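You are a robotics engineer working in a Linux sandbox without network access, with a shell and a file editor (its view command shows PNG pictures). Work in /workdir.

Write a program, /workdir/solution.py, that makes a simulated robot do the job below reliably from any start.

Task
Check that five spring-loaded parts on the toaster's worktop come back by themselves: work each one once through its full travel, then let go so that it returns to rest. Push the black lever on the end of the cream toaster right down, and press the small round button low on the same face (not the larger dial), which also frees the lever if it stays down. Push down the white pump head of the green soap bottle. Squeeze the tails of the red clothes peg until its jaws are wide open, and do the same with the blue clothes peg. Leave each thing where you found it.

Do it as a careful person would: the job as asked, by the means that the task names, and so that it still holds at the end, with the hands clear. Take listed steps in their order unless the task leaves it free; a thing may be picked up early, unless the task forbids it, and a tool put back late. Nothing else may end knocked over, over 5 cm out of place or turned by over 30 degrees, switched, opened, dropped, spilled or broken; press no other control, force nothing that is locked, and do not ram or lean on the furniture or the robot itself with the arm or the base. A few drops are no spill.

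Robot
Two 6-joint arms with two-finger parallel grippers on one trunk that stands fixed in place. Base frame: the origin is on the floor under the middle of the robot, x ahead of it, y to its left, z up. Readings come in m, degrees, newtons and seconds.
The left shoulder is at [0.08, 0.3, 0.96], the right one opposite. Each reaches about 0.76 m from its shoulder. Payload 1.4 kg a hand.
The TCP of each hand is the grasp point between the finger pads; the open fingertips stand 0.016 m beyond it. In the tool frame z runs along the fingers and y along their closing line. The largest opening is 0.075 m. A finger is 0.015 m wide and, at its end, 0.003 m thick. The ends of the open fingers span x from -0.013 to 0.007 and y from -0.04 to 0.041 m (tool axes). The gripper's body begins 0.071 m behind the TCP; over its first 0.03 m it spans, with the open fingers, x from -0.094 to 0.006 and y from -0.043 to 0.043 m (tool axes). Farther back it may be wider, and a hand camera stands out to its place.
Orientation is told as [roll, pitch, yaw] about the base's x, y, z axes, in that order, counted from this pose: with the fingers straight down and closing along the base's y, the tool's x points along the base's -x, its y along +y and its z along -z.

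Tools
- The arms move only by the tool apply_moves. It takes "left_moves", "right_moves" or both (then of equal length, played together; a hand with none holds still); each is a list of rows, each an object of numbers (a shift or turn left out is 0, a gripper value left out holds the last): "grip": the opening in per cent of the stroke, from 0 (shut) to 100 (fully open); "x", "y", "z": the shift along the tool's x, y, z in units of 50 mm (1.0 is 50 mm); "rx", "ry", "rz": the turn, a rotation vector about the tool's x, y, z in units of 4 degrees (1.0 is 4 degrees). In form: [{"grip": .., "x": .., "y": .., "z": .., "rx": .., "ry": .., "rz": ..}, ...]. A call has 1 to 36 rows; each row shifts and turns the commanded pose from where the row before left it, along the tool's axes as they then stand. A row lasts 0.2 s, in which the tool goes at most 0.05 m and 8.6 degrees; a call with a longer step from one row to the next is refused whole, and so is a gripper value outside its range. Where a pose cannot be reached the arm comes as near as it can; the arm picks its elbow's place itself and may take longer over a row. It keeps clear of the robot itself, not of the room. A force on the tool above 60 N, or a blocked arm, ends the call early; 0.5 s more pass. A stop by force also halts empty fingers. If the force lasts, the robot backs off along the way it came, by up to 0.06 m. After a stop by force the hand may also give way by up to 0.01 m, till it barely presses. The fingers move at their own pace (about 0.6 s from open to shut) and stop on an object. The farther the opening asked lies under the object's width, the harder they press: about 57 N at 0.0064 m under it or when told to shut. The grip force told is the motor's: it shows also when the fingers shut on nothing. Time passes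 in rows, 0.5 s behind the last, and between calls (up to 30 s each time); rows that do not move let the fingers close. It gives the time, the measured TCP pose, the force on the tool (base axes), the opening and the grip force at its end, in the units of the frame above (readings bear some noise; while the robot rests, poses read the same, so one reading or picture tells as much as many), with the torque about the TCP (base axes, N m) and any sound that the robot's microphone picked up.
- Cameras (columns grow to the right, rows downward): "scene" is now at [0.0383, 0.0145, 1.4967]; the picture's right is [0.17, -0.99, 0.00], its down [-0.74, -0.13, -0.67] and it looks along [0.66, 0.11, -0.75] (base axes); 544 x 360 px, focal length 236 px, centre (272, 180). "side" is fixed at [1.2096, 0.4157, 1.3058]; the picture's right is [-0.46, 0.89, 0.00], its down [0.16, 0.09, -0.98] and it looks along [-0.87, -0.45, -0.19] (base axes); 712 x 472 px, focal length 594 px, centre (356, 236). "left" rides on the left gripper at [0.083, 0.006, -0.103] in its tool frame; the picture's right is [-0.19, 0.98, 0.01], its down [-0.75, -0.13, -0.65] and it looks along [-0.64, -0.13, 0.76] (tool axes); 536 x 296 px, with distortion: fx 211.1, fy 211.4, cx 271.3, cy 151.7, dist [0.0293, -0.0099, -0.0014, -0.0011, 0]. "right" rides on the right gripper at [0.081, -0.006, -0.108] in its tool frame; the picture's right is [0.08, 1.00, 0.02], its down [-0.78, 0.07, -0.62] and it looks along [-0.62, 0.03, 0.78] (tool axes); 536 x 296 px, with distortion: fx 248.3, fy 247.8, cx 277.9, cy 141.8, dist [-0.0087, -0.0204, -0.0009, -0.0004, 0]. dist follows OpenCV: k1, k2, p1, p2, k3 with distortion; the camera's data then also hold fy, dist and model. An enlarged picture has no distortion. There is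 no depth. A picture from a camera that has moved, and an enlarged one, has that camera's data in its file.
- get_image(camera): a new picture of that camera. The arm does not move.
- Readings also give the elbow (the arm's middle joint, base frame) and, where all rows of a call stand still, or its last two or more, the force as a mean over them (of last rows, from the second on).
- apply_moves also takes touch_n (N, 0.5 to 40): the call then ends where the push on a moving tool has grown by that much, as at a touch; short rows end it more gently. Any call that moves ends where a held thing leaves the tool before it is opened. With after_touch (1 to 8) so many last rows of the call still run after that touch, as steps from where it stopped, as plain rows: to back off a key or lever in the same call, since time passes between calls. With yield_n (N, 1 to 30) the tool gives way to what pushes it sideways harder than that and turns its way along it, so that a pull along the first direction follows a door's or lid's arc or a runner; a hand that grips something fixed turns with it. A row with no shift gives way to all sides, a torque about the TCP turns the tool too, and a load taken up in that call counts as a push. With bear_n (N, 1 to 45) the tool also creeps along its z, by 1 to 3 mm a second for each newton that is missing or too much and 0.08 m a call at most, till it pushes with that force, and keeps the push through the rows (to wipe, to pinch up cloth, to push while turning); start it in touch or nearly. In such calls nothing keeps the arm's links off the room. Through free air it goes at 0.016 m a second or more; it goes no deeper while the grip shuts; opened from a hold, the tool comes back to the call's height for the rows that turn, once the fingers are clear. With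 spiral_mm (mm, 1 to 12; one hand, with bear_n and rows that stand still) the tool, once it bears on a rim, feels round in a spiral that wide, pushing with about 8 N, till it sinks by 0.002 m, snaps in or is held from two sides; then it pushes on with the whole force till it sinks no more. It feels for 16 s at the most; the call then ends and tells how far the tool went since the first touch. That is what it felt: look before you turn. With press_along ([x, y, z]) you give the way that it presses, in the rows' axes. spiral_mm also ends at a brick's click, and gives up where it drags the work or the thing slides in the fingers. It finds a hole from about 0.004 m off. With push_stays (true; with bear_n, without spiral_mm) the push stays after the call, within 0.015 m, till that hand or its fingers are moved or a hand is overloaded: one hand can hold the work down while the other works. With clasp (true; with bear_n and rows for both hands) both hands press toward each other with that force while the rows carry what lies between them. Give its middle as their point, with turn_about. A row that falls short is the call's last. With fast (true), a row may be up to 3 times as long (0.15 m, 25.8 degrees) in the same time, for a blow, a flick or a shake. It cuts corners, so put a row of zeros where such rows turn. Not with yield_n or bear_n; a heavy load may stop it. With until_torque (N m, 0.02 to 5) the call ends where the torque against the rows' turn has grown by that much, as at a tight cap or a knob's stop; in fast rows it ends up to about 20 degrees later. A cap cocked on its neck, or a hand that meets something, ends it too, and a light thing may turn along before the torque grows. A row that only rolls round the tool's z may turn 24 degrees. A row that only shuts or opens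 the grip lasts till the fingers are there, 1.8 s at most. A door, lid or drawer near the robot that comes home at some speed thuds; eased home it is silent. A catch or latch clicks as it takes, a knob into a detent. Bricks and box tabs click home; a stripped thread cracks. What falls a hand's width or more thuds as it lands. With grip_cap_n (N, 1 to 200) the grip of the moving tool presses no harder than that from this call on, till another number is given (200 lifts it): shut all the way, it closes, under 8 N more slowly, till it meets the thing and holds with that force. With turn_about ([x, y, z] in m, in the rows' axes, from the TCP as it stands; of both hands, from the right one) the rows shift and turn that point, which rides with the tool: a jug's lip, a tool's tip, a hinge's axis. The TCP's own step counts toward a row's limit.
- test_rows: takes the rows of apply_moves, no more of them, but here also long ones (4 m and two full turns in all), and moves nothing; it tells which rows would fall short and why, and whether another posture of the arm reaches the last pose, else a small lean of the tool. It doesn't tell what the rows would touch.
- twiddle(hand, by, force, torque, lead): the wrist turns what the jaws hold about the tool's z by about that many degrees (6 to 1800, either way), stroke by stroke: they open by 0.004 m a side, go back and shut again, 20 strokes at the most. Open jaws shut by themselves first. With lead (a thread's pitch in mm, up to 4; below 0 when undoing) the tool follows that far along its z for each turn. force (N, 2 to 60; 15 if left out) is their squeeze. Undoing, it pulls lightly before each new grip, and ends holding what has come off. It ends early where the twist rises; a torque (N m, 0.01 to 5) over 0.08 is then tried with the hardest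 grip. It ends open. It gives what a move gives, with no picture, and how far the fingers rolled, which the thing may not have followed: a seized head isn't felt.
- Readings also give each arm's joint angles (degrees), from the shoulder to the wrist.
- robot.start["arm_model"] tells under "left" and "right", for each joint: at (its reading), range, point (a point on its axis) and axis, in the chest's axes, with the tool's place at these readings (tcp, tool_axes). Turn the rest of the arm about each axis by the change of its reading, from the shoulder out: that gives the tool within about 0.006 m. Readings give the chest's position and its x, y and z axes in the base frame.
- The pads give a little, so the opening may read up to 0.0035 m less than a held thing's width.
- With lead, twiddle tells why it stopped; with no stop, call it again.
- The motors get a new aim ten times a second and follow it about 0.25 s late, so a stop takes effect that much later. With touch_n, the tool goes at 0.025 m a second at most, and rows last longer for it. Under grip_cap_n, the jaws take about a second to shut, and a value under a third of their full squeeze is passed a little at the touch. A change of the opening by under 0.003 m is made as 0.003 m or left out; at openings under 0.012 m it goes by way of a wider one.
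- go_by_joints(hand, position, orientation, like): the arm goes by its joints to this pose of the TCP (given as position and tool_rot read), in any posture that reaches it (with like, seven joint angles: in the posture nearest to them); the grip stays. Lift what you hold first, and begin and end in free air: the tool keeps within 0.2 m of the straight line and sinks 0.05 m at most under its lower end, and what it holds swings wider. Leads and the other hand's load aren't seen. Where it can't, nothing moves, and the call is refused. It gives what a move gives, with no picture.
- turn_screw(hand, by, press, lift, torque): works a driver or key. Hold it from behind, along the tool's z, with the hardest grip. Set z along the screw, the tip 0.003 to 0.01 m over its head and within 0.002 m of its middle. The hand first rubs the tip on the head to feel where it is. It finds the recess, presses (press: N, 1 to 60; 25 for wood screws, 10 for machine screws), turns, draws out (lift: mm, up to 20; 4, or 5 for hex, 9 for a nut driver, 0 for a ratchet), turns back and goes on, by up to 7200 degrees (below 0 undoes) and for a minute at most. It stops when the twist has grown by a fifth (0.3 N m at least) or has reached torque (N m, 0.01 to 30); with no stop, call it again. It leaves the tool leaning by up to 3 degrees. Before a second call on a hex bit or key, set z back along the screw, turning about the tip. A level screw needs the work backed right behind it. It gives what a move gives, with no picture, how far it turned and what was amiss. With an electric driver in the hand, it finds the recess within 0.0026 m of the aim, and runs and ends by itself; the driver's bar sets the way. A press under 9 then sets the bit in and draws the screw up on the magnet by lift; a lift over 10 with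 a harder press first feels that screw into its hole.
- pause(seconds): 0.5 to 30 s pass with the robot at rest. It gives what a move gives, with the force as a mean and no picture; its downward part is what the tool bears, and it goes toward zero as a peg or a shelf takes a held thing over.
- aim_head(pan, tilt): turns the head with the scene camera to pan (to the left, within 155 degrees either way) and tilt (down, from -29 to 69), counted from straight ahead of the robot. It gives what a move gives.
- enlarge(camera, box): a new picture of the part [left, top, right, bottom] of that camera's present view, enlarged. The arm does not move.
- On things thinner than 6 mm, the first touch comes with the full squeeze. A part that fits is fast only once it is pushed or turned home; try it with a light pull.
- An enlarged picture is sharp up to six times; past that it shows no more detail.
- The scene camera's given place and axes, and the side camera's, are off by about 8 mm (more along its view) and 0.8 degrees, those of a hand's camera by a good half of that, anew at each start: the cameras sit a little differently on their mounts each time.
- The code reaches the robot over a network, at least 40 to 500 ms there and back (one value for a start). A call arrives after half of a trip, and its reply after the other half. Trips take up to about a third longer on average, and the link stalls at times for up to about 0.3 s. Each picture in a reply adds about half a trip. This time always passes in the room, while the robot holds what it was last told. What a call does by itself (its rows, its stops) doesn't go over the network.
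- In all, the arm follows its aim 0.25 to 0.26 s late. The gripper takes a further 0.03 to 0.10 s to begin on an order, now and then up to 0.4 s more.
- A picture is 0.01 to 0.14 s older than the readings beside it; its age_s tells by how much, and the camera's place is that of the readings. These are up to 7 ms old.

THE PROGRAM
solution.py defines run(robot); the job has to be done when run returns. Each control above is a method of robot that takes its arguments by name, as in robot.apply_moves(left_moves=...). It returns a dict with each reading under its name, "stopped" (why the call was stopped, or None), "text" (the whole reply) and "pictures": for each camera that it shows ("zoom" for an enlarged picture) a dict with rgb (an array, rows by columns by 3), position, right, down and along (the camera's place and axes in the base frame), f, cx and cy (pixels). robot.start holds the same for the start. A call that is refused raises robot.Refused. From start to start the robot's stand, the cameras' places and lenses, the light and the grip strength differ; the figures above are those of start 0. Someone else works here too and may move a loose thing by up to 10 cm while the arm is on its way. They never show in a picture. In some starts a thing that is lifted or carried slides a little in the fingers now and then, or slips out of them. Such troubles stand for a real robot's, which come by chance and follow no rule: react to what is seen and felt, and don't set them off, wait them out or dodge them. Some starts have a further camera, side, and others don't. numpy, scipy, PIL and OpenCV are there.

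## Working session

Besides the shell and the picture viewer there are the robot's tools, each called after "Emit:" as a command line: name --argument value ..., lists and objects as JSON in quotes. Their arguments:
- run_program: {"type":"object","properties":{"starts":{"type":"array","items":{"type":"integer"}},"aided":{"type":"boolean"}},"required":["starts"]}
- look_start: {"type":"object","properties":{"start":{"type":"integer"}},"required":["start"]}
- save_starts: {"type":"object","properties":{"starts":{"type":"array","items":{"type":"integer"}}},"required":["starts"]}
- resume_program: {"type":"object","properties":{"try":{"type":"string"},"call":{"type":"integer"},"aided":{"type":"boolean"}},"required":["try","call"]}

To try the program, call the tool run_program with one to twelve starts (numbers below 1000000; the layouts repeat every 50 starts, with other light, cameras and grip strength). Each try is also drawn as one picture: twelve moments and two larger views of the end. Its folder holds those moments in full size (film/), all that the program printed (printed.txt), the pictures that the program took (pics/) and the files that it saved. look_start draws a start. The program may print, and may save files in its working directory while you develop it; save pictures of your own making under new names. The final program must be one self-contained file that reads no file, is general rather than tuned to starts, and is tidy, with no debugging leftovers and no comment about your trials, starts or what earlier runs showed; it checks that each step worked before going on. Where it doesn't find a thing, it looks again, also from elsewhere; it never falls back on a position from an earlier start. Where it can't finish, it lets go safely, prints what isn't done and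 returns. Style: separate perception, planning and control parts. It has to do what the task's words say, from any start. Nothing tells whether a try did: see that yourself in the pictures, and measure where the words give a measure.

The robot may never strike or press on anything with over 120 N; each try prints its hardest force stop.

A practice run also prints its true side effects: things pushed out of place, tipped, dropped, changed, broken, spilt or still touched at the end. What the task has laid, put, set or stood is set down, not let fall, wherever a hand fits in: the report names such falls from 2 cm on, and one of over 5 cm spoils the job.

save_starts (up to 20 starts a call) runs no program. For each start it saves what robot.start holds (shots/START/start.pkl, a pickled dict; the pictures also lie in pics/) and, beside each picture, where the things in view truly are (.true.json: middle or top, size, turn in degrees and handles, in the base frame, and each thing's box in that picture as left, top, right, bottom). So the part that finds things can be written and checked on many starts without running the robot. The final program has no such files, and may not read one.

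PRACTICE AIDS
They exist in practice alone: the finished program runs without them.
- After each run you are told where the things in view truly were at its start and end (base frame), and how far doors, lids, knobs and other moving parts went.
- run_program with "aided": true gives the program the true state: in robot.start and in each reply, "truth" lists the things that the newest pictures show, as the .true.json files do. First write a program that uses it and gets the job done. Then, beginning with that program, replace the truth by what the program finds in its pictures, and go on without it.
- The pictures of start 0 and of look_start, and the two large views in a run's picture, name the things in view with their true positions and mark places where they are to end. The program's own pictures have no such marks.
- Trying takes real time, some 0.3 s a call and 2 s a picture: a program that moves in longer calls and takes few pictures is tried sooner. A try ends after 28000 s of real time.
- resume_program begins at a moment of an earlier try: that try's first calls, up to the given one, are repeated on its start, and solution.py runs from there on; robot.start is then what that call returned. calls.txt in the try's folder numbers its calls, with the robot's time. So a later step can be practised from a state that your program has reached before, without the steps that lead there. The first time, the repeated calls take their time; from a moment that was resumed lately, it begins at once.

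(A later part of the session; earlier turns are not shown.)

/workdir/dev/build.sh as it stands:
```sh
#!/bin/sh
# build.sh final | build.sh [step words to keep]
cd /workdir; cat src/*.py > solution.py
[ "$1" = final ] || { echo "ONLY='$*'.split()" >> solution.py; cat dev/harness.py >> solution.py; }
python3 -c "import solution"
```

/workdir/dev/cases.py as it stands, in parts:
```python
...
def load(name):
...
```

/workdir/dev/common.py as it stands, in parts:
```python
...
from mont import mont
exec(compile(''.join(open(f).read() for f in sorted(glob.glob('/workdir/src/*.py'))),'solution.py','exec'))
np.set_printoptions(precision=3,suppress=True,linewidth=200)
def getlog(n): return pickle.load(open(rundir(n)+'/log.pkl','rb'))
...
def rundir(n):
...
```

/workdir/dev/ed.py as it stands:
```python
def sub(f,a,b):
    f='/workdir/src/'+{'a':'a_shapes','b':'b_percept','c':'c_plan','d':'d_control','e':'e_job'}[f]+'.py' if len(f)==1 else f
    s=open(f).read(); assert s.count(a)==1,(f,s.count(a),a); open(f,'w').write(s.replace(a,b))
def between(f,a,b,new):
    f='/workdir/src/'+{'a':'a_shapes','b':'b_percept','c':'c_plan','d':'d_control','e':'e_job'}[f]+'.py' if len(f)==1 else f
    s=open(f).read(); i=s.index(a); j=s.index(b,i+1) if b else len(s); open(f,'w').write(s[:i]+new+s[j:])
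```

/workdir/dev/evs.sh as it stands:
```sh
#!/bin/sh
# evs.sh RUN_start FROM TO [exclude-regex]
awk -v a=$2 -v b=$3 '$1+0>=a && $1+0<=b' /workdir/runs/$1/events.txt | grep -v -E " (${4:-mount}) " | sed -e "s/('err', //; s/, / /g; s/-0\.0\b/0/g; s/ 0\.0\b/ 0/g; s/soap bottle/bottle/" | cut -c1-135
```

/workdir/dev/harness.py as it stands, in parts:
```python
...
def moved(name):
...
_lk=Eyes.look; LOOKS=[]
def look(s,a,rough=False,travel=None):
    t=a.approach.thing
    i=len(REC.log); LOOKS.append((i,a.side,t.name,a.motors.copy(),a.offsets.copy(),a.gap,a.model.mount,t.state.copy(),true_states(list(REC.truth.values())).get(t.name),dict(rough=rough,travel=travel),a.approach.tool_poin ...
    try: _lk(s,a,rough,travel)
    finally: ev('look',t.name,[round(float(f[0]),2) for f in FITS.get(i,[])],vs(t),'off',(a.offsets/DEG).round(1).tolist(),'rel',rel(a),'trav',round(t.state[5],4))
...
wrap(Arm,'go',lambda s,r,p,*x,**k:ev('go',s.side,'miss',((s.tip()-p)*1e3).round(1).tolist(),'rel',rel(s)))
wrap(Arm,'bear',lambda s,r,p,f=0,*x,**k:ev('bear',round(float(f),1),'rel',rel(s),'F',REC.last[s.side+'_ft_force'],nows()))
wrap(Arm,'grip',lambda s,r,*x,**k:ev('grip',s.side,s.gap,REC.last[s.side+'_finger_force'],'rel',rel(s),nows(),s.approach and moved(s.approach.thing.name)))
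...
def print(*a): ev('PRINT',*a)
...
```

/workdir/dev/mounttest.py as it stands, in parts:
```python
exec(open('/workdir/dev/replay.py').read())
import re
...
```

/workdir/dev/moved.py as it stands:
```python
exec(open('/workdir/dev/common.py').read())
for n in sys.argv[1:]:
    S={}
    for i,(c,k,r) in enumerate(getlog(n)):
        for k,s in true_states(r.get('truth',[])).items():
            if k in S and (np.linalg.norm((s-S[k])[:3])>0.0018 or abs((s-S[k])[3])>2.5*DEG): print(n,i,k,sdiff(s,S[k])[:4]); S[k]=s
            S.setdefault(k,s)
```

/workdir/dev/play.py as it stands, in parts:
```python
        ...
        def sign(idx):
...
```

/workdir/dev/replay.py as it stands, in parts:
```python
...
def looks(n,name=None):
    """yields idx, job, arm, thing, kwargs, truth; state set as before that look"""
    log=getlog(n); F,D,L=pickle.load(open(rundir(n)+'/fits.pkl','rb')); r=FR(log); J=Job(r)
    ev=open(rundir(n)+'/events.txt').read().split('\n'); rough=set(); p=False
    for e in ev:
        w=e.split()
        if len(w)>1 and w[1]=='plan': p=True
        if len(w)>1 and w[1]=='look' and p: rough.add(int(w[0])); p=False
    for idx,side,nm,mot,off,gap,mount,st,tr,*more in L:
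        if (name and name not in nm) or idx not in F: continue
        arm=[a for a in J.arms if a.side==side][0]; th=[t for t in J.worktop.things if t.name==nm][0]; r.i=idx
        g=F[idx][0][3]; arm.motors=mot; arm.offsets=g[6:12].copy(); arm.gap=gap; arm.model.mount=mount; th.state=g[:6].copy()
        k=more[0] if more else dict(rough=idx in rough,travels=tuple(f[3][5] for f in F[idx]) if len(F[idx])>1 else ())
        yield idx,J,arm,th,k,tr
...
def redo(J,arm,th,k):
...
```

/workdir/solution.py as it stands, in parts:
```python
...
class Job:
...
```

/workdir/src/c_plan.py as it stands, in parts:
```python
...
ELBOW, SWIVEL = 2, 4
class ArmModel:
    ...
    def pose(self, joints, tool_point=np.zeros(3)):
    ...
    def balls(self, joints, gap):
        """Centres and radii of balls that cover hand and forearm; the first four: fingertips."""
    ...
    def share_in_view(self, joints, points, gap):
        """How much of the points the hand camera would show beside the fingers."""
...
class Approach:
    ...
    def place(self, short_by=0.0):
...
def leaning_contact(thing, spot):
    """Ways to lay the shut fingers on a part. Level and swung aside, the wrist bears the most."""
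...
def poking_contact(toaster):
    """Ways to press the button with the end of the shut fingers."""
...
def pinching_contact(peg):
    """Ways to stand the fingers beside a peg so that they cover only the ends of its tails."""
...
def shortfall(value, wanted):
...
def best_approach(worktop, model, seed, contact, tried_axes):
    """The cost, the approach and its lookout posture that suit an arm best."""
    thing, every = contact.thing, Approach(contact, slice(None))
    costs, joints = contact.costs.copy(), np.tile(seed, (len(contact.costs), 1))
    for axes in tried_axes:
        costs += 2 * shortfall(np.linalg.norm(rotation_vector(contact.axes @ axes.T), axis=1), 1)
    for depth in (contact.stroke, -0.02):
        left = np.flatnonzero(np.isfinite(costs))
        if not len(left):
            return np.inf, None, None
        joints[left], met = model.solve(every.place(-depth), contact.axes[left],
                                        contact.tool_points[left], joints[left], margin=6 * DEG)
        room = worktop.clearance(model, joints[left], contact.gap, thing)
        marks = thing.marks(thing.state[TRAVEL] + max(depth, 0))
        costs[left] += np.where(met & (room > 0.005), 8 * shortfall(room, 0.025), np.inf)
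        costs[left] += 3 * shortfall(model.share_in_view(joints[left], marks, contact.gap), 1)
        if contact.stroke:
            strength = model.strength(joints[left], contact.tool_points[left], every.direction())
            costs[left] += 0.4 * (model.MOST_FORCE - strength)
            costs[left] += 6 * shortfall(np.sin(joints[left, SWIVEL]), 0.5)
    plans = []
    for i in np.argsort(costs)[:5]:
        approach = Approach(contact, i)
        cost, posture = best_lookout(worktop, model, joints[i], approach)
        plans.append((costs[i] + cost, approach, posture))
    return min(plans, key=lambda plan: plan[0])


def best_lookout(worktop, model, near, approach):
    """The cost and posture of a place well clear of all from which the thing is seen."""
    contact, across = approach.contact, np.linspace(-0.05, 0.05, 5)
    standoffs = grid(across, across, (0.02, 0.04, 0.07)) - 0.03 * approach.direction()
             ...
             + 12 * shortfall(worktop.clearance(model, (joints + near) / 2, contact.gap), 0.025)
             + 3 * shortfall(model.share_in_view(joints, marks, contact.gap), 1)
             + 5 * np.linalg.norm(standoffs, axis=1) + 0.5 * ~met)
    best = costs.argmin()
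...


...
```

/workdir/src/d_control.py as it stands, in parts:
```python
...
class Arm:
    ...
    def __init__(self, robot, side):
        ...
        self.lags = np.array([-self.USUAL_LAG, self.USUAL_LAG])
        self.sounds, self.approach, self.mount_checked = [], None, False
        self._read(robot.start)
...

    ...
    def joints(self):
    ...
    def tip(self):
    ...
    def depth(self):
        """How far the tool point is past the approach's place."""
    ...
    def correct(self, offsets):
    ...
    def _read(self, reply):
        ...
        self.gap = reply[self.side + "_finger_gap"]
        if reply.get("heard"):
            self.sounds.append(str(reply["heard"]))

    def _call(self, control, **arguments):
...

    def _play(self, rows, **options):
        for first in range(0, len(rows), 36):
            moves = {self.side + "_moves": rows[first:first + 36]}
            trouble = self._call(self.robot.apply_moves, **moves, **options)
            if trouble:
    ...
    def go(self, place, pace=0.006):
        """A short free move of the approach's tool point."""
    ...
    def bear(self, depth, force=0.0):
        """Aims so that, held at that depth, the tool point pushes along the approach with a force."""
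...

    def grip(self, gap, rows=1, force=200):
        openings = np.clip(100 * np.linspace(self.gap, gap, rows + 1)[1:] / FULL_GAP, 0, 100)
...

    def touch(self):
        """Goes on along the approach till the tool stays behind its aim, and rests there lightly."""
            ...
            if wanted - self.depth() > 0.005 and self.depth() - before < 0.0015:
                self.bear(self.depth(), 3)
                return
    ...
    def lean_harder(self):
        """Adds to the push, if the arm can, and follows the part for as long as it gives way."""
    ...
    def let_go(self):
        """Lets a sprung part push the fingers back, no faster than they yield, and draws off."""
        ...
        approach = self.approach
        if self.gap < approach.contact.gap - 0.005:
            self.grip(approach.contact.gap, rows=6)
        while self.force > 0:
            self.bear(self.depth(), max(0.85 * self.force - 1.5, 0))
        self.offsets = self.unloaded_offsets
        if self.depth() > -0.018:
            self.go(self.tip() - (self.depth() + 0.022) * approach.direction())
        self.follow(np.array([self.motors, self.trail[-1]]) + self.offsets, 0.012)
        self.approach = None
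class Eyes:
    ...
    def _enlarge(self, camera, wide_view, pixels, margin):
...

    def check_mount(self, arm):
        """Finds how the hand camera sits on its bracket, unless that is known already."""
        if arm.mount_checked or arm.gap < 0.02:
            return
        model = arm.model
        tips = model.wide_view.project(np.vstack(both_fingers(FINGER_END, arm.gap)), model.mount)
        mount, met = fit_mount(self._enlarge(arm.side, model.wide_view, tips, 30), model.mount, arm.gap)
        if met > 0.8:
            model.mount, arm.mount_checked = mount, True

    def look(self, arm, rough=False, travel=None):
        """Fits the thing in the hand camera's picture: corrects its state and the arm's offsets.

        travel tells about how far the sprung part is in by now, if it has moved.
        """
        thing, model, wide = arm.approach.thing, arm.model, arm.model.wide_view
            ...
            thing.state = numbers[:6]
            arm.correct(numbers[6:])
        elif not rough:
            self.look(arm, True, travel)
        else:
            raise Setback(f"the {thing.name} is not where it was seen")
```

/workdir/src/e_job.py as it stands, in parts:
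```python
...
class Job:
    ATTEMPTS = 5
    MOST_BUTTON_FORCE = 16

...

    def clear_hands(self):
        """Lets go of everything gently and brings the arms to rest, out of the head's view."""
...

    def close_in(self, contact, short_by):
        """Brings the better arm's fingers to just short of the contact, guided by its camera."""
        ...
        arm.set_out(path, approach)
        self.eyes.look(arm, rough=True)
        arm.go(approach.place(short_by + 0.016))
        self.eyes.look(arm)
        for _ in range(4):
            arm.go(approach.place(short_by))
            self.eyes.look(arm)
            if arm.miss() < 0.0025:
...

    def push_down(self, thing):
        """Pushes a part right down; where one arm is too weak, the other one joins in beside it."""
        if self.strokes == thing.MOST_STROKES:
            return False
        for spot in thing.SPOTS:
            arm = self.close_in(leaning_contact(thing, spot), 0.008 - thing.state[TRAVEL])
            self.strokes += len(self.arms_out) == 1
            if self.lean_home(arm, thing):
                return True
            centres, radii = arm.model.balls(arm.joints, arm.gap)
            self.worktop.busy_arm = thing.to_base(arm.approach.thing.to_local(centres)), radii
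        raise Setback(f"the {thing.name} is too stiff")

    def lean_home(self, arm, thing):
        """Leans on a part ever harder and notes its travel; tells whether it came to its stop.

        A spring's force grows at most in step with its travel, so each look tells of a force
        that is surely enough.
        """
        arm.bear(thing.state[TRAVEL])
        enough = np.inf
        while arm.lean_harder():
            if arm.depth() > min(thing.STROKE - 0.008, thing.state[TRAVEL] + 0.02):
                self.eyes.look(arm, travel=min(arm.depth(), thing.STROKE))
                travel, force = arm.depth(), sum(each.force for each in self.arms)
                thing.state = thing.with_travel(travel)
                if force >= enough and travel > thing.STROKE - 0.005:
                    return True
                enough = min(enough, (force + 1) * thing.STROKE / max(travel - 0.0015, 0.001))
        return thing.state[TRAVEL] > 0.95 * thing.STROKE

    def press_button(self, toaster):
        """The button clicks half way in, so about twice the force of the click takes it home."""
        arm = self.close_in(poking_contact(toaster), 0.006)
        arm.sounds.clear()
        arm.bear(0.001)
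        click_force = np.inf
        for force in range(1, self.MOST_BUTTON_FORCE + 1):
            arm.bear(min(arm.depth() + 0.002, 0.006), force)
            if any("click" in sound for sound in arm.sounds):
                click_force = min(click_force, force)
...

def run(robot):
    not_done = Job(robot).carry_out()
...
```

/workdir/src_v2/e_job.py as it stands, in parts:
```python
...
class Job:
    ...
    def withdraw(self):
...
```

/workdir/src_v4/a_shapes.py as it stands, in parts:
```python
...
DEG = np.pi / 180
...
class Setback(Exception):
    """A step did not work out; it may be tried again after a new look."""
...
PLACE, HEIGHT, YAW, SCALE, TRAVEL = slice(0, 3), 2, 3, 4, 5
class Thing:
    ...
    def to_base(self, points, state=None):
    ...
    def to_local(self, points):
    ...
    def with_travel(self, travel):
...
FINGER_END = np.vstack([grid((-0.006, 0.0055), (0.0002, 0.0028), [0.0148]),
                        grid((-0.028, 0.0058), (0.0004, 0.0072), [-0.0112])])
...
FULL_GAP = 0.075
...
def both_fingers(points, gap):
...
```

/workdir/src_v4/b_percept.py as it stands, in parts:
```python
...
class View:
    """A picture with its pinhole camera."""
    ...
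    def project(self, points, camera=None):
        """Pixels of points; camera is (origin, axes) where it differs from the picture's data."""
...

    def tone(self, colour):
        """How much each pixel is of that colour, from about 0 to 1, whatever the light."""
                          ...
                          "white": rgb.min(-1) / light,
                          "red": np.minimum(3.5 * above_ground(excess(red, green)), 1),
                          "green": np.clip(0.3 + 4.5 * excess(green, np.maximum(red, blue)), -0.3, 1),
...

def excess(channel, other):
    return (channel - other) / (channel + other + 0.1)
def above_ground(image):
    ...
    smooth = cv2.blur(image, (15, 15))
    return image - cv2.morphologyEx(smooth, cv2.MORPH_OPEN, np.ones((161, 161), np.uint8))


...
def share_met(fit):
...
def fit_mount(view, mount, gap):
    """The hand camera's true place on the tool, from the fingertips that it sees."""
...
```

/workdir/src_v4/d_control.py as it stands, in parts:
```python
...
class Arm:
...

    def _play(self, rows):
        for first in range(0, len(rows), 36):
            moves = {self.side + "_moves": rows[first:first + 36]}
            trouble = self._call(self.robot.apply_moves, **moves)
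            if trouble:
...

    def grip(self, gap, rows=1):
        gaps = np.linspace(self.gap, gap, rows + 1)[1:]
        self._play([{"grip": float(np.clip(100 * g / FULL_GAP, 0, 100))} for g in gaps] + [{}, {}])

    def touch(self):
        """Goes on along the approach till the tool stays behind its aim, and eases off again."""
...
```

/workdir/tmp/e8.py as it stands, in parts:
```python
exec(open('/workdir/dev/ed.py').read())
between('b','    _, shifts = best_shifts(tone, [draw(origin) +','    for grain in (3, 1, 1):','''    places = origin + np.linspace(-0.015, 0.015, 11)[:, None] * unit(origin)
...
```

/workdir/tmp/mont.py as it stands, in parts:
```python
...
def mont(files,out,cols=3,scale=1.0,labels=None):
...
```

```bash
cd /workdir && cat dev/replay.py; cat > dev/pegfit.py <<'E'
# innovations between consecutive hand looks at pegs, replayed; argv: old=>new substitutions then runs
import sys,glob
SUB=[a.split('=>') for a in sys.argv[1:] if '=>' in a]
exec(open('/workdir/dev/replay.py').read())
src=''.join(open(f).read() for f in sorted(glob.glob('/workdir/src/*.py')))
import textwrap
m=src[src.index('    def tone(self'):src.index('def excess')]
for a,b in SUB: assert a in m; m=m.replace(a,b)
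exec(textwrap.dedent(m)); View.tone=tone
I=[];MM=[];out=[]
for n in [a for a in sys.argv[1:] if '=>' not in a]:
    F,D,L=pickle.load(open(rundir(n)+'/fits.pkl','rb')); LL={l[0]:l for l in L}; prev=None; ii=[];mm=[]
    for idx,J,arm,th,k,tr in looks(n,'peg'):
        if n=='19s13' and 153<idx<220: continue
        fine=prev and not k['rough']
        if fine: th.state,arm.offsets=prev
        rel=lambda:(arm.model.pose(arm.joints,LL[idx][10])[0]-th.to_base(LL[idx][11]))*1e3
        r0=rel(); ok,c=redo(J,arm,th,k); prev=th.state,arm.offsets; mm.append(c[5][1])
        if fine: ii.append(np.linalg.norm(rel()-r0))
    out.append(f'{n} {np.mean(ii):.1f}/{np.max(ii):.0f} {np.min(mm):.2f}'); I+=ii; MM+=mm
print(*out,sep=' | '); print('ALL',np.mean(I).round(2),np.mean(MM).round(3))
E
R="19s0 19s7 19s10 19s13 21s1 21s11 21s13"; (python3 dev/pegfit.py $R > tmp/o1 & python3 dev/pegfit.py $R '3.5 *=>7 *' '(4 *=>(7 *' > tmp/o2; wait); cat tmp/o1 tmp/o2
```

```text
exec(open('/workdir/dev/common.py').read())
class FR:
    def __init__(s,log): s.start=log[0][2]; s.log=log
    def enlarge(s,**k): return s.log[s.i][2]
def looks(n,name=None):
    """yields idx, job, arm, thing, kwargs, truth; state set as before that look"""
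    log=getlog(n); F,D,L=pickle.load(open(rundir(n)+'/fits.pkl','rb')); r=FR(log); J=Job(r)
    ev=open(rundir(n)+'/events.txt').read().split('\n'); rough=set(); p=False
    for e in ev:
        w=e.split()
        if len(w)>1 and w[1]=='plan': p=True
        if len(w)>1 and w[1]=='look' and p: rough.add(int(w[0])); p=False
    for idx,side,nm,mot,off,gap,mount,st,tr,*more in L:
        if (name and name not in nm) or idx not in F: continue
        arm=[a for a in J.arms if a.side==side][0]; th=[t for t in J.worktop.things if t.name==nm][0]; r.i=idx
        g=F[idx][0][3]; arm.motors=mot; arm.offsets=g[6:12].copy(); arm.gap=gap; arm.model.mount=mount; th.state=g[:6].copy()
        k=more[0] if more else dict(rough=idx in rough,travels=tuple(f[3][5] for f in F[idx]) if len(F[idx])>1 else ())
        yield idx,J,arm,th,k,tr
ALL=[]
_f2=fit_outline
def fit_outline(*a,**k):
    r=_f2(*a,**k); ALL.append(CALLS[0]); return r
def redo(J,arm,th,k):
    ALL.clear()
    import types; arm.approach=types.SimpleNamespace(thing=th)
    try: J.eyes.look(arm,**k); ok=True
    except Setback: ok=False
    return ok,max(ALL,key=lambda c:c[5][1])
def pic(J,c): return overlay(View(J.eyes.robot.enlarge()['pictures']['zoom']),c[1](c[5][0]),c[4])
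19s0 3.0/6 0.87 | 19s7 3.8/6 0.84 | 19s10 8.4/17 0.66 | 19s13 1.9/4 0.99 | 21s1 5.6/9 0.90 | 21s11 2.4/5 0.78 | 21s13 2.5/5 0.84
ALL 4.61 0.924
19s0 3.0/6 0.95 | 19s7 2.7/5 0.96 | 19s10 2.4/4 0.87 | 19s13 2.0/4 0.97 | 21s1 3.4/9 0.97 | 21s11 5.3/14 0.45 | 21s13 1.7/3 0.93
ALL 2.85 0.959
```

```bash
cd /workdir && R="19s0 19s7 19s10 19s13 21s1 21s11 21s13"; (python3 dev/pegfit.py $R '3.5 *=>7 *' > tmp/o1 & python3 dev/pegfit.py $R '3.5 *=>5.5 *' '(4 *=>(5.5 *' > tmp/o2; wait); cat tmp/o1 tmp/o2; cat > tmp/t1.py <<'E'
exec(open('/workdir/dev/common.py').read())
log=getlog('21s11'); F,D,L=pickle.load(open(rundir('21s11')+'/fits.pkl','rb')); print([(l[0],l[2][0],round(F[l[0]][0][0],2)) for l in L])
ims=[]
for l in (L[2],L[-1]):
    v=View(log[l[0]][2]['pictures']['zoom']); t=v.tone(l[2].split()[0]); ims+= [v.rgb.astype(np.uint8),np.dstack([np.clip(2*t,0,1)*255]*3).astype(np.uint8)]
mont(ims,'tmp/a.png',4,0.55)
E
python3 tmp/t1.py
```

```text
19s0 2.9/6 0.92 | 19s7 2.6/5 0.95 | 19s10 2.4/4 0.87 | 19s13 1.7/4 0.99 | 21s1 3.4/9 0.97 | 21s11 5.3/14 0.45 | 21s13 1.8/4 0.93
ALL 2.82 0.958
19s0 3.3/7 0.87 | 19s7 2.9/5 0.96 | 19s10 3.0/7 0.65 | 19s13 2.3/5 0.98 | 21s1 3.3/8 0.97 | 21s11 2.9/5 0.98 | 21s13 1.7/4 0.93
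ALL 2.82 0.954
[(16, 'r', np.float64(0.96)), (18, 'r', np.float64(0.81)), (20, 'r', np.float64(0.78)), (46, 'b', np.float64(1.0)), (48, 'b', np.float64(1.0)), (50, 'b', np.float64(1.0))]
```

View /workdir/tmp/a.png

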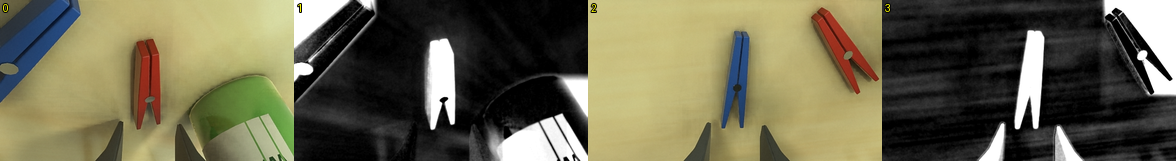

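```bash
cd /workdir && cat dev/headtest.py | head -20; python3 dev/headtest.py peg 015 019 | tail -4; python3 - <<'E'
exec(open('dev/ed.py').read())
sub('b','''    return image - cv2.morphologyEx(smooth, cv2.MORPH_OPEN, np.ones((161, 161), np.uint8))
''','''    ground = cv2.morphologyEx(smooth, cv2.MORPH_OPEN, np.ones((161, 161), np.uint8))
    return image - np.maximum(ground, np.percentile(smooth, 30))
''')
sub('b','3.5 * above','6.5 * above')
E
R="19s0 19s7 19s10 19s13 21s1 21s11 21s13"; (python3 dev/pegfit.py $R > tmp/o1 & python3 dev/headtest.py peg 015 019 | tail -4 > tmp/o2; wait); cat tmp/o1 tmp/o2
```

```text
# refit all head close-ups with their recorded guesses
exec(open('/workdir/dev/common.py').read())
import re
name=sys.argv[1]; worst=[]
for d in sorted(sum([glob.glob(f'/workdir/runs/{r}_*') for r in sys.argv[2:]],[])):
    log=pickle.load(open(d+'/log.pkl','rb')); F=pickle.load(open(d+'/fits.pkl','rb'))[0]; W=Worktop(); R={}
    for e in open(d+'/events.txt'):
        m=re.match(r' *(\d+) head ([a-z ]+) \[',e)
        if not m or name not in m[2]: continue
        i=int(m[1]); th=[t for t in W.things if t.name==m[2]][0]
        if len(R.get(th.name,[]))>=4: continue
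        S={}
        for c,k,r in log[:i+1]: S.update(true_states(r.get('truth',[])))
        v=View(log[i][2]['pictures']['zoom']); st,met=fit_in_view(v,th,F[i][0][3],30)
        R.setdefault(th.name,[]).append(np.r_[met,sdiff(st,S[th.name])])
    print(d.split('/')[-1],*[f"{k}: met {np.min(v,0)[0]:.2f} yaw {np.min(v,0)[4]:.1f}..{np.max(v,0)[4]:.1f} scale {np.min(v,0)[5]:.1f}..{np.max(v,0)[5]:.1f} z {np.mean(v,0)[3]:.0f} tr {np.mean(v,0)[6]:.1f} |" for k,v in R.items()])
019_start0 red peg: met 1.00 yaw -1.0..-1.0 scale -0.6..-0.6 z 12 tr 0.0 | blue peg: met 1.00 yaw -1.0..-1.0 scale -1.1..-1.0 z 12 tr 0.0 |
019_start10 red peg: met 0.99 yaw -1.3..-1.3 scale -1.4..-0.2 z -3 tr 0.0 | blue peg: met 0.97 yaw -0.5..-0.5 scale 0.2..0.3 z -3 tr 0.0 |
019_start13 red peg: met 1.00 yaw 0.1..0.1 scale -0.9..-0.6 z 4 tr 0.0 | blue peg: met 1.00 yaw -0.2..-0.2 scale -2.0..-0.6 z 4 tr 0.0 |
019_start7 red peg: met 1.00 yaw -0.3..-0.3 scale -1.1..-0.5 z 4 tr 0.0 | blue peg: met 1.00 yaw -0.4..-0.4 scale -1.5..-0.9 z 4 tr 0.0 |
19s0 3.0/6 0.92 | 19s7 2.7/5 0.95 | 19s10 2.5/4 0.82 | 19s13 1.7/3 0.99 | 21s1 3.3/9 0.97 | 21s11 2.9/6 0.98 | 21s13 1.7/4 0.93
ALL 2.6 0.964
019_start0 red peg: met 1.00 yaw -1.0..-1.0 scale -0.6..-0.2 z 12 tr 0.0 | blue peg: met 1.00 yaw -1.0..-1.0 scale -1.1..-1.0 z 12 tr 0.0 |
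019_start10 red peg: met 0.99 yaw -1.3..-1.3 scale -1.5..-0.8 z -3 tr 0.0 | blue peg: met 0.97 yaw -0.5..-0.5 scale 0.2..0.3 z -3 tr 0.0 |
019_start13 red peg: met 1.00 yaw 0.1..0.1 scale -0.7..-0.3 z 4 tr 0.0 | blue peg: met 1.00 yaw -0.3..-0.2 scale -2.0..-0.6 z 4 tr 0.0 |
019_start7 red peg: met 1.00 yaw -0.3..-0.3 scale -0.9..-0.5 z 4 tr 0.0 | blue peg: met 1.00 yaw -0.4..-0.4 scale -1.6..-1.0 z 4 tr 0.0 |
```

```bash
cd /workdir && python3 - <<'E'
exec(open('dev/ed.py').read())
sub('d','''    def _play(self, rows, **options):''','''    def _play(self, rows):''')
sub('d','**moves, **options)','**moves)')
between('d','    def grip(self','    def touch','''    def grip(self, gap, rows=1):
        openings = np.clip(100 * np.linspace(self.gap, gap, rows + 1)[1:] / FULL_GAP, 0, 100)
        self._play([{"grip": float(opening)} for opening in openings] + [{}, {}])

''')
sub('d','self.bear(self.depth(), 3)','self.bear(self.depth(), 2.5)')
sub('d','''        if self.gap < approach.contact.gap - 0.005:
            self.grip(approach.contact.gap, rows=6)
        while self.force > 0:
            self.bear(self.depth(), max(0.85 * self.force - 1.5, 0))
''','''        while self.force > 0:
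            self.bear(self.depth(), max(0.85 * self.force - 2.2, 0))
        if self.gap < approach.contact.gap - 0.005:
            self.bear(self.depth() - 0.002)     # else a finger drags on the worktop as it opens
            self.grip(approach.contact.gap, rows=6)
''')
sub('d','''        self.sounds, self.approach, self.mount_checked = [], None, False''','''        self.sounds, self.approach, self.mount_checked = "", None, False''')
sub('d','''        if reply.get("heard"):
            self.sounds.append(str(reply["heard"]))
''','''        self.sounds += str(reply.get("heard") or "")
''')
between('d','    def check_mount','    def look','''    def check_mount(self, arm):
        """Finds how the hand camera sits on its bracket, unless that is known already."""
        if arm.mount_checked:
            return
        model, wide = arm.model, arm.model.wide_view
        fits = [(model.mount, 0.6)]
        for gap in (FULL_GAP, 0.055, 0.035):
            arm.grip(gap)
            tips = wide.project(np.vstack(both_fingers(FINGER_END, arm.gap)), model.mount)
            fits.append(fit_mount(self._enlarge(arm.side, wide, tips, 30), model.mount, arm.gap))
            if share_met(fits[-1]) > 0.85:
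                break
        model.mount, arm.mount_checked = max(fits, key=share_met)[0], True

''')
sub('c','''            costs[left] += 6 * shortfall(np.sin(joints[left, SWIVEL]), 0.5)
''','''            costs[left] += 6 * shortfall(np.sin(joints[left, SWIVEL]), 0.5)
        else:
            costs[left] += 4 * shortfall(joints[left, ELBOW], 65 * DEG)
''')
sub('c','+ 3 * shortfall(model.share_in_view(joints, marks, contact.gap), 1)','+ 8 * shortfall(model.share_in_view(joints, marks, contact.gap), 1)')
between('e','    def clear_hands','    def close_in','''    def clear_hands(self, but=0):
        """Lets go gently and brings the arms to rest, out of the head's view; but so many stay."""
        while len(self.arms_out) > but:
            arm = self.arms_out[-1]
            arm.let_go()
            arm.withdraw()
            self.arms_out.pop()
            self.eyes.check_mount(arm)
        if not self.arms_out:
            self.worktop.busy_arm = None

''')
sub('e','''        for _ in range(4):
            arm.go(approach.place(short_by))
''','''        for share in (1, 0.7, 0.7, 0.5, 0.5):    # play in the joints can make a full step overshoot
            arm.go(arm.tip() + share * (approach.place(short_by) - arm.tip()))
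''')
between('e','    def push_down','def run(','''    def push_down(self, thing):
        """Pushes a part right down; where one arm is too weak, the other one joins in beside it."""
        if self.strokes == thing.MOST_STROKES:
            return False
        if self.lean_home(thing, thing.SPOTS[0]):
            return True
        for spot in list(thing.SPOTS[1:]) * 3:
            try:
                if self.lean_home(thing, spot):
                    return True
                break
            except Setback as setback:
                print(f"second hand: {setback}")
                self.clear_hands(but=1)
        if thing.state[TRAVEL] < thing.STROKE - 0.002:
            raise Setback(f"the {thing.name} is too stiff")
        return True

    def lean_home(self, thing, spot):
        """Leans a free hand on a part ever harder; tells whether more force moved it no farther."""
        arm = self.close_in(leaning_contact(thing, spot), 0.008 - thing.state[TRAVEL])
        self.strokes += len(self.arms_out) == 1
        arm.bear(thing.state[TRAVEL])
        travels = {0.0: -np.inf}
        while sum(each.force for each in self.arms) < self.MOST_PUSH and arm.lean_harder():
            if arm.depth() > min(thing.STROKE - 0.008, thing.state[TRAVEL] + 0.02):
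                if not self.eyes.look(arm, travel=min(arm.depth(), thing.STROKE)):
                    continue
                travel = travels[arm.force] = arm.depth()
                thing.state = thing.with_travel(min(travel, thing.STROKE))
                before = max(far for force, far in travels.items() if force <= max(arm.force - 4, 0))
                if thing.STROKE - 0.0045 < travel < before + 0.0007:
                    return True
        centres, radii = arm.model.balls(arm.joints, arm.gap)
        self.worktop.busy_arm = thing.to_base(arm.approach.thing.to_local(centres)), radii
        return False

    def press_button(self, toaster):
        """The button clicks half way in, so about twice the force of the click takes it home."""
        arm = self.close_in(poking_contact(toaster), 0.006)
        arm.sounds = ""
        arm.bear(0.001)
        while "click" not in arm.sounds:
            if arm.force >= self.MOST_BUTTON_FORCE or arm.depth() > 0.006 + arm.force * arm.MOST_GIVE / 2:
                raise Setback("the button did not click")
            arm.bear(min(arm.depth() + 0.002, 0.006), arm.force + 1)
        home = arm.depth() + 0.002
        for force in np.linspace(arm.force, 1.7 * arm.force + 3.5, 4)[1:]:
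            arm.bear(min(arm.depth() + 0.002, 0.006), force)
            if arm.depth() > home + 0.002 + force * arm.MOST_GIVE / 2:
                break
        return True

    def squeeze(self, peg):
        """Shuts the fingers on the tails; their opening, and a thud, tell that the tails have met."""
        arm = self.close_in(pinching_contact(peg), 0.014)
        arm.touch()
        arm.grip(peg.TAIL_WIDTH, rows=4)
        arm.sounds = ""
        arm.grip(0)
        least, most = np.array(peg.SQUEEZED_WIDTH) * peg.state[SCALE]
        if least < arm.gap < most + 0.002 * ("thud" in arm.sounds):
            return True
        peg.overlap += 0.005 if arm.gap <= least else -0.003
        raise Setback(f"the fingers shut to {1000 * arm.gap:.1f} mm, not on the tails' ends")


''')
sub('e','    MOST_BUTTON_FORCE = 16','    MOST_PUSH, MOST_BUTTON_FORCE = 47, 16')
# look() now tells whether it saw the thing
sub('d','''        travel tells about how far the sprung part is in by now, if it has moved.
''','''        travel tells about how far the sprung part is in by now. Gives whether the thing was seen.
''')
sub('d','''            arm.correct(numbers[6:])
        elif not rough:
            self.look(arm, True, travel)
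        else:
            raise Setback(f"the {thing.name} is not where it was seen")
''','''            arm.correct(numbers[6:])
            return True
        return not rough and self.look(arm, True, travel)

    def guide(self, arm, rough=False):
        if not self.look(arm, rough):
            raise Setback(f"the {arm.approach.thing.name} is not where it was seen")
''')
s=open('src/e_job.py').read().replace('self.eyes.look(arm, rough=True)','self.eyes.guide(arm, rough=True)').replace('self.eyes.look(arm)','self.eyes.guide(arm)'); open('src/e_job.py','w').write(s)
sub('dev/harness.py','    try: _lk(s,a,rough,travel)','    try: return _lk(s,a,rough,travel)')
sub('dev/replay.py','''    try: J.eyes.look(arm,**k); ok=True
    except Setback: ok=False
''','''    ok=J.eyes.look(arm,**k)
''')
E
sh dev/build.sh; grep -h -B3 -A6 "click" runs/01[59]*/events.txt | grep -E "bear" | awk '{print}' | python3 -c "
import sys,re,ast
o=[]
for l in sys.stdin:
    m=re.search(r'bear ([\d.]+) rel (\[.*?\]) F (\[.*?\]) (\[.*\])',l); n=ast.literal_eval(m[4])
    if n[1]: o.append(f'{float(m[1]):.0f}:{n[1]*1e3:.1f}')
print(*o)"; head -12 dev/surveytest.py
```

```text
0:0.7 1:1.6 2:2.0 3:2.0 4:2.0 0:0.2 1:0.6 2:1.6 3:2.0 4:2.0 5:2.0 6:2.0 2:0.1 3:0.1 4:0.4 5:0.6 6:0.6 7:0.9 8:1.1 9:1.3 10:1.1 1:1.2 2:2.0 3:2.0 4:2.0 2:0.6 3:1.3 4:1.6 5:2.0 6:2.0 7:2.0 8:2.0 0:1.4 1:2.0 2:2.0 3:2.0 4:2.0 1:1.2 2:2.0 3:0.1 1:0.1 2:0.6 3:1.1 4:1.7 5:1.9 6:2.0 7:2.0 8:2.0 0:0.3 1:1.9 2:2.0 3:2.0 4:2.0 2:1.8 1:0.6 2:0.9 3:1.6 4:2.0 5:2.0 6:2.0
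exec(open('/workdir/dev/common.py').read())
import time
for d in sorted(glob.glob('/workdir/runs/008_*')):
    log=pickle.load(open(d+'/log.pkl','rb')); D=pickle.load(open(d+'/data.pkl','rb')); W=Worktop(); v=View(log[D[0][1]][2]['pictures']['zoom']); t0=time.time(); o=[]
    for t,e in zip(W.things,D[1:5]):
        S=sightings(v,t,W.height)
        if not S: o.append('NONE'); continue
        st,met=fit_in_view(View(log[e[1]][2]['pictures']['zoom']),t,S[0],30)
        if t is W.toaster: W.height=st[2]
        o.append(f'{met:.2f} '+' '.join(f'{x:.0f}' if i<4 else f'{x:.1f}' for i,x in enumerate(sdiff(st,e[3]))))
    print(d[-2:],' | '.join(o),f'{time.time()-t0:.1f}s')
```

```bash
cd /workdir && grep -H "DID press_button" runs/01[2-9]*/events.txt | cut -c6-120; for f in runs/015*/events.txt; do if grep -q "bear 9.0 .*0.0013" $f; then echo $f; n=$(grep -m1 "bear 9.0 .*0.0013" $f | awk '{print $1}'); sh dev/evs.sh $(basename $(dirname $f)) $((n-6)) $((n+8)) "mount|look|head|go" | cut -c1-90; fi; done
```

```text
015_start0/events.txt: 76 DID press_button toaster None [('l', 0.0, 0.0, [-5.5, -1.7, 4.8])] [0.0754, -0.0, -0.0, -
015_start0/events.txt: 99 DID press_button toaster True [('l', 4.0, 0.0, [1.7, 2.0, -2.2])] [-0.0, 0.002, -0.0, -0.
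015_start2/events.txt: 64 DID press_button toaster True [('l', 6.0, 0.0, [2.6, -0.1, -2.2])] [-0.0, 0.002, -0.0, -0
015_start3/events.txt: 63 DID press_button toaster True [('l', 11.0, 0.0, [3.4, -3.3, -0.3])] [-0.0, 0.0011, -0.0, 
015_start6/events.txt: 61 DID press_button toaster True [('l', 4.0, 0.0, [3.0, -0.7, -3.0])] [-0.0, 0.002, -0.0, -0
015_start7/events.txt: 66 DID press_button toaster True [('l', 8.0, 0.0, [3.4, 0.5, -2.9])] [-0.0, 0.002, -0.0, -0.
015_start8/events.txt: 74 DID press_button toaster True [('l', 4.0, 0.0, [1.8, 0.2, -5.4])] [-0.0, 0.002, -0.0, -0.
019_start0/events.txt: 81 DID press_button toaster True [('l', 4.0, 0.0, [4.6, 1.3, -7.7])] [-0.0, 0.0, -0.0, -0.0,
019_start10/events.txt: 70 DID press_button toaster True [('r', 8.0, 0.0, [6.8, -1.7, -2.3])] [-0.0, 0.002, -0.0, -
019_start13/events.txt: 66 DID press_button toaster True [('l', 4.0, 0.0, [3.1, -0.1, -1.9])] [-0.0, 0.002, -0.0, -
019_start7/events.txt: 61 DID press_button toaster True [('l', 6.0, 0.0, [3.6, -0.0, -2.3])] [-0.0, 0.002, -0.0, -0
runs/015_start3/events.txt
 55 bear 3.0 rel [0 -1.2 -0.3] F [-9.0 8.5 1.2] [0.0754 0.0001 0 0 0]
 56 bear 4.0 rel [0.4 -2.4 -0.7] F [-9.6 8.8 2.3] [0.0754 0.0004 0 0 0]
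 57 HEARD/STOP pop click None
 57 bear 5.0 rel [1.1 -1.4 0] F [-10.3 9.0 1.1] [0 0.0006 0 0 0]
 58 bear 6.0 rel [1.3 -2.6 0] F [-12.4 12.4 2.0] [0 0.0006 0 0 0]
 59 bear 7.0 rel [1.7 -3.8 -0.3] F [-14.2 13.1 1.8] [0 0.0009 0 0 0]
 60 bear 8.0 rel [2.1 -3.8 -0.6] F [-15.4 14.6 1.6] [0 0.0011 0 0 0]
 61 bear 9.0 rel [2.6 -3.7 0.6] F [-16.7 15.2 2.0] [0 0.0013 0 0 0]
 62 bear 10.0 rel [2.9 -3.4 0.4] F [-15.2 14.7 0.9] [0 0.0011 0 0 0]
 63 bear 11.0 rel [3.4 -3.3 -0.3] F [-15.2 13.9 1.5] [0 0.0011 0 0 0]
 63 DID press_button toaster True [('l' 11.0 0 [3.4 -3.3 -0.3])] [0 0.0011 0 0 0]
 64 bear 7.8 rel [2.7 -2.2 -0.3] F [-7.4 5.8 2.5] [0 0.001 0 0 0]
 65 bear 5.2 rel [2.7 -1.8 -0.3] F [-6.9 5.1 2.6] [0 0.001 0 0 0]
 66 bear 2.9 rel [1.9 0 -1.0] F [-6.3 5.1 2.1] [0 0.0008 0 0 0]
 67 bear 1.0 rel [1.2 1.1 0.8] F [0.6 -1.3 0.9] [0 0.0003 0 0 0]
 68 bear 0 rel [0.3 0.1 -1.1] F [-0.7 -0.1 1.2] [0 0 0 0 0]
```

```bash
cd /workdir && python3 dev/moved.py 15s3 | head; python3 - <<'E'
exec(open('/workdir/dev/common.py').read())
log=getlog('15s3')
print([t for t in log[61][2]['truth'] if t['name'] in('toaster','toaster cancel button')])
E
sh dev/evs.sh 015_start3 44 54 "mount|head|go" | cut -c1-130; python3 dev/ov.py 1 1 15s3:51
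```

```text
15s3 147 red peg [-10.   5.   0.  -7.]
15s3 148 red peg [ 5.  0.  0. 10.]
15s3 174 blue peg [ -6.  -4.   0. -11.]
15s3 175 blue peg [ 1. -4.  0. 12.]
[{'name': 'toaster cancel button', 'centre': [0.566, -0.163, 0.953], 'handles': [[0.565, -0.162, 0.953]], 'moves': 'slides', 'axis': [0.65, -0.76, 0.0], 'now': 0.0013, 'shut_open': [0.0, 0.002]}, {'name': 'toaster', 'centre': [0.631, -0.286, 1.01], 'size': [0.17, 0.27, 0.19], 'yaw': -140.0, 'tilt': 0, 'foot_top_z': [0.915, 1.105]}]
 44 plan toaster 1.3 [-20 75 -75] tipover -69 askew -20
 44 plan toaster 1.5 [-30 75 -60] tipover -57 askew -22
 45 grip left 0 45.8 rel None [0.0754 0 0 0 0]
 47 look toaster [0.99] [11.0 -5.3 -7.6 0.3 0 -0.7]) off [0.3 0.1 0.3 -2.6 -0.7 0.7] rel [-88.1 -31.3 41.6] trav 0.0747
 49 look toaster [0.93] [12.3 -4.1 -5.0 0.2 0 -0.7]) off [0.3 0.4 0.3 -3.5 -0.5 0.3] rel [-20.7 -1.9 -3.6] trav 0.0747
 51 look toaster [0.98] [12.6 -3.8 -4.2 0 0 -0.7]) off [0.3 0.4 0.3 -3.8 -0.1 0] rel [-5.5 -0.7 0.6] trav 0.0747
 52 bear 0 rel [-0.7 -0.7 -0.2] F [-8.8 7.8 2.6] [0.0754 0 0 0 0]
 53 bear 1.0 rel [-0.5 -0.9 -1.2] F [-8.5 6.9 2.2] [0.0754 0.0001 0 0 0]
 54 bear 2.0 rel [-0.4 -1.2 -1.2] F [-9.0 7.7 2.2] [0.0754 0.0001 0 0 0]
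```

View /workdir/tmp/a.png

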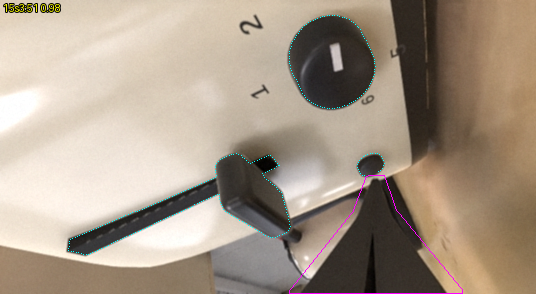

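```bash
cd /workdir && cat > dev/but.py <<'E'
import glob,re,ast,sys,numpy as np
for f in sorted(sum([glob.glob(f'runs/{a}_*/events.txt') for a in sys.argv[1:]],[])):
    L=open(f).read().split('\n'); 
    for e in [i for i,l in enumerate(L) if 'DID press_button' in l]:
        s=e-1
        while ' bear ' in L[s] or 'HEARD' in L[s] or (' look ' in L[s] and ' go ' not in L[s-1]): s-=1
        o=[]
        for l in L[s+1:e]:
            if 'HEARD' in l: o.append('*'); continue
            if ' look ' in l: o.append('L%.1f'%ast.literal_eval(re.search(r'rel (\[.*?\])',l)[1])[0]); continue
            m=re.search(r'bear ([\d.]+) rel (\[.*?\]) F (\[.*?\]) (\[.*\])',l); n=ast.literal_eval(m[4]); F=ast.literal_eval(m[3]); r=ast.literal_eval(m[2])
            o.append(f'{float(m[1]):.0f}/{np.hypot(*F[:2])*np.sign(-F[0]):.0f}:{n[1]*1e3+0:.1f}({r[0]:.1f})')
        print(f[5:-11],*o)
E
python3 dev/but.py 015 019; python3 dev/moved.py 19s7 | grep toas; cat dev/moved.py; grep -h "DID push_down" runs/015_start3/events.txt | cut -c1-100
```

```text
015_start0
015_start0 * 0/10:0.7(-1.0) 1/7:1.6(0.4) 2/12:2.0(1.0) 3/3:2.0(1.5) 4/4:2.0(1.7)
015_start2 0/11:0.2(-0.2) 1/5:0.6(0.5) * 2/9:1.6(1.8) 3/11:2.0(2.4) 4/9:2.0(2.4) 5/9:2.0(2.5) 6/11:2.0(2.6)
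015_start3 0/12:0.0(-0.7) 1/11:0.1(-0.5) 2/12:0.1(-0.4) 3/12:0.1(-0.0) 4/13:0.4(0.4) * 5/14:0.6(1.1) 6/18:0.6(1.3) 7/19:0.9(1.7) 8/21:1.1(2.1) 9/23:1.3(2.6) 10/21:1.1(2.9) 11/21:1.1(3.4)
015_start6 0/9:0.0(0.1) * 1/11:1.2(1.4) 2/12:2.0(2.4) 3/11:2.0(2.8) 4/9:2.0(3.0)
015_start7 0/13:0.0(0.2) 1/8:0.0(0.3) * 2/10:0.6(1.1) * 3/7:1.3(2.0) 4/12:1.6(2.3) 5/15:2.0(2.9) 6/9:2.0(3.3) 7/8:2.0(3.2) 8/7:2.0(3.4)
015_start8 * 0/-3:1.4(0.2) 1/9:2.0(0.9) 2/10:2.0(1.2) 3/5:2.0(1.4) 4/4:2.0(1.8)
019_start0 0/3:0.0(0.9) * 1/7:1.2(3.2) 2/3:2.0(4.4) 3/-4:0.1(4.7) 4/10:0.0(4.6)
019_start10 0/-2:0.0(1.1) 1/-7:0.1(2.1) 2/2:0.6(3.0) * 3/4:1.1(3.9) 4/9:1.7(4.7) 5/6:1.9(4.8) 6/7:2.0(5.8) 7/7:2.0(5.8) 8/7:2.0(6.8)
019_start13 0/8:0.3(0.6) * 1/8:1.9(2.4) 2/9:2.0(2.7) 3/7:2.0(3.0) 4/8:2.0(3.1)
019_start7 0/7:0.0(0.4) 1/10:0.6(1.3) * 2/11:0.9(2.0) 3/19:1.6(2.5) 4/9:2.0(3.1) 5/11:2.0(3.1) 6/13:2.0(3.6)
19s7 57 toaster [ 1.7  1.6  0.  -1. ]
exec(open('/workdir/dev/common.py').read())
for n in sys.argv[1:]:
    S={}
    for i,(c,k,r) in enumerate(getlog(n)):
        for k,s in true_states(r.get('truth',[])).items():
            if k in S and (np.linalg.norm((s-S[k])[:3])>0.0018 or abs((s-S[k])[3])>2.5*DEG): print(n,i,k,sdiff(s,S[k])[:4]); S[k]=s
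            S.setdefault(k,s)
 32 DID push_down toaster True [('r', 6.0, 0.0, [0.3, -0.5, -74.4])] [0.076, -0.0, -0.0, -0.0, -0.0]
112 DID push_down soap bottle True [('l', 39.0, 0.0, [-1.8, 1.1, -14.5])] [-0.0, -0.0, 0.016, -0.0, 
```

```bash
cd /workdir && sed -i "s/'F',REC.last\[s.side+'_ft_force'\],nows()))/'F',REC.last[s.side+'_ft_force'],nows(),moved(s.approach.thing.name)))/" dev/harness.py && sed -i 's/F (\\\[.\*?\\\]) (\\\[.\*\\\])/F (\\[.*?\\]) (\\[.*?\\])/' dev/but.py && sh dev/build.sh button && cat >> solution.py <<'E'
def press_button(self, toaster):
    arm = self.close_in(poking_contact(toaster), 0.006)
    arm.bear(0.001)
    for f in range(1,26,2):
        arm.bear(arm.depth()+0.002,f)
        if arm.depth()>0.014: break
    return True
Job.press_button=press_button
E
```

```text
(no output)
```

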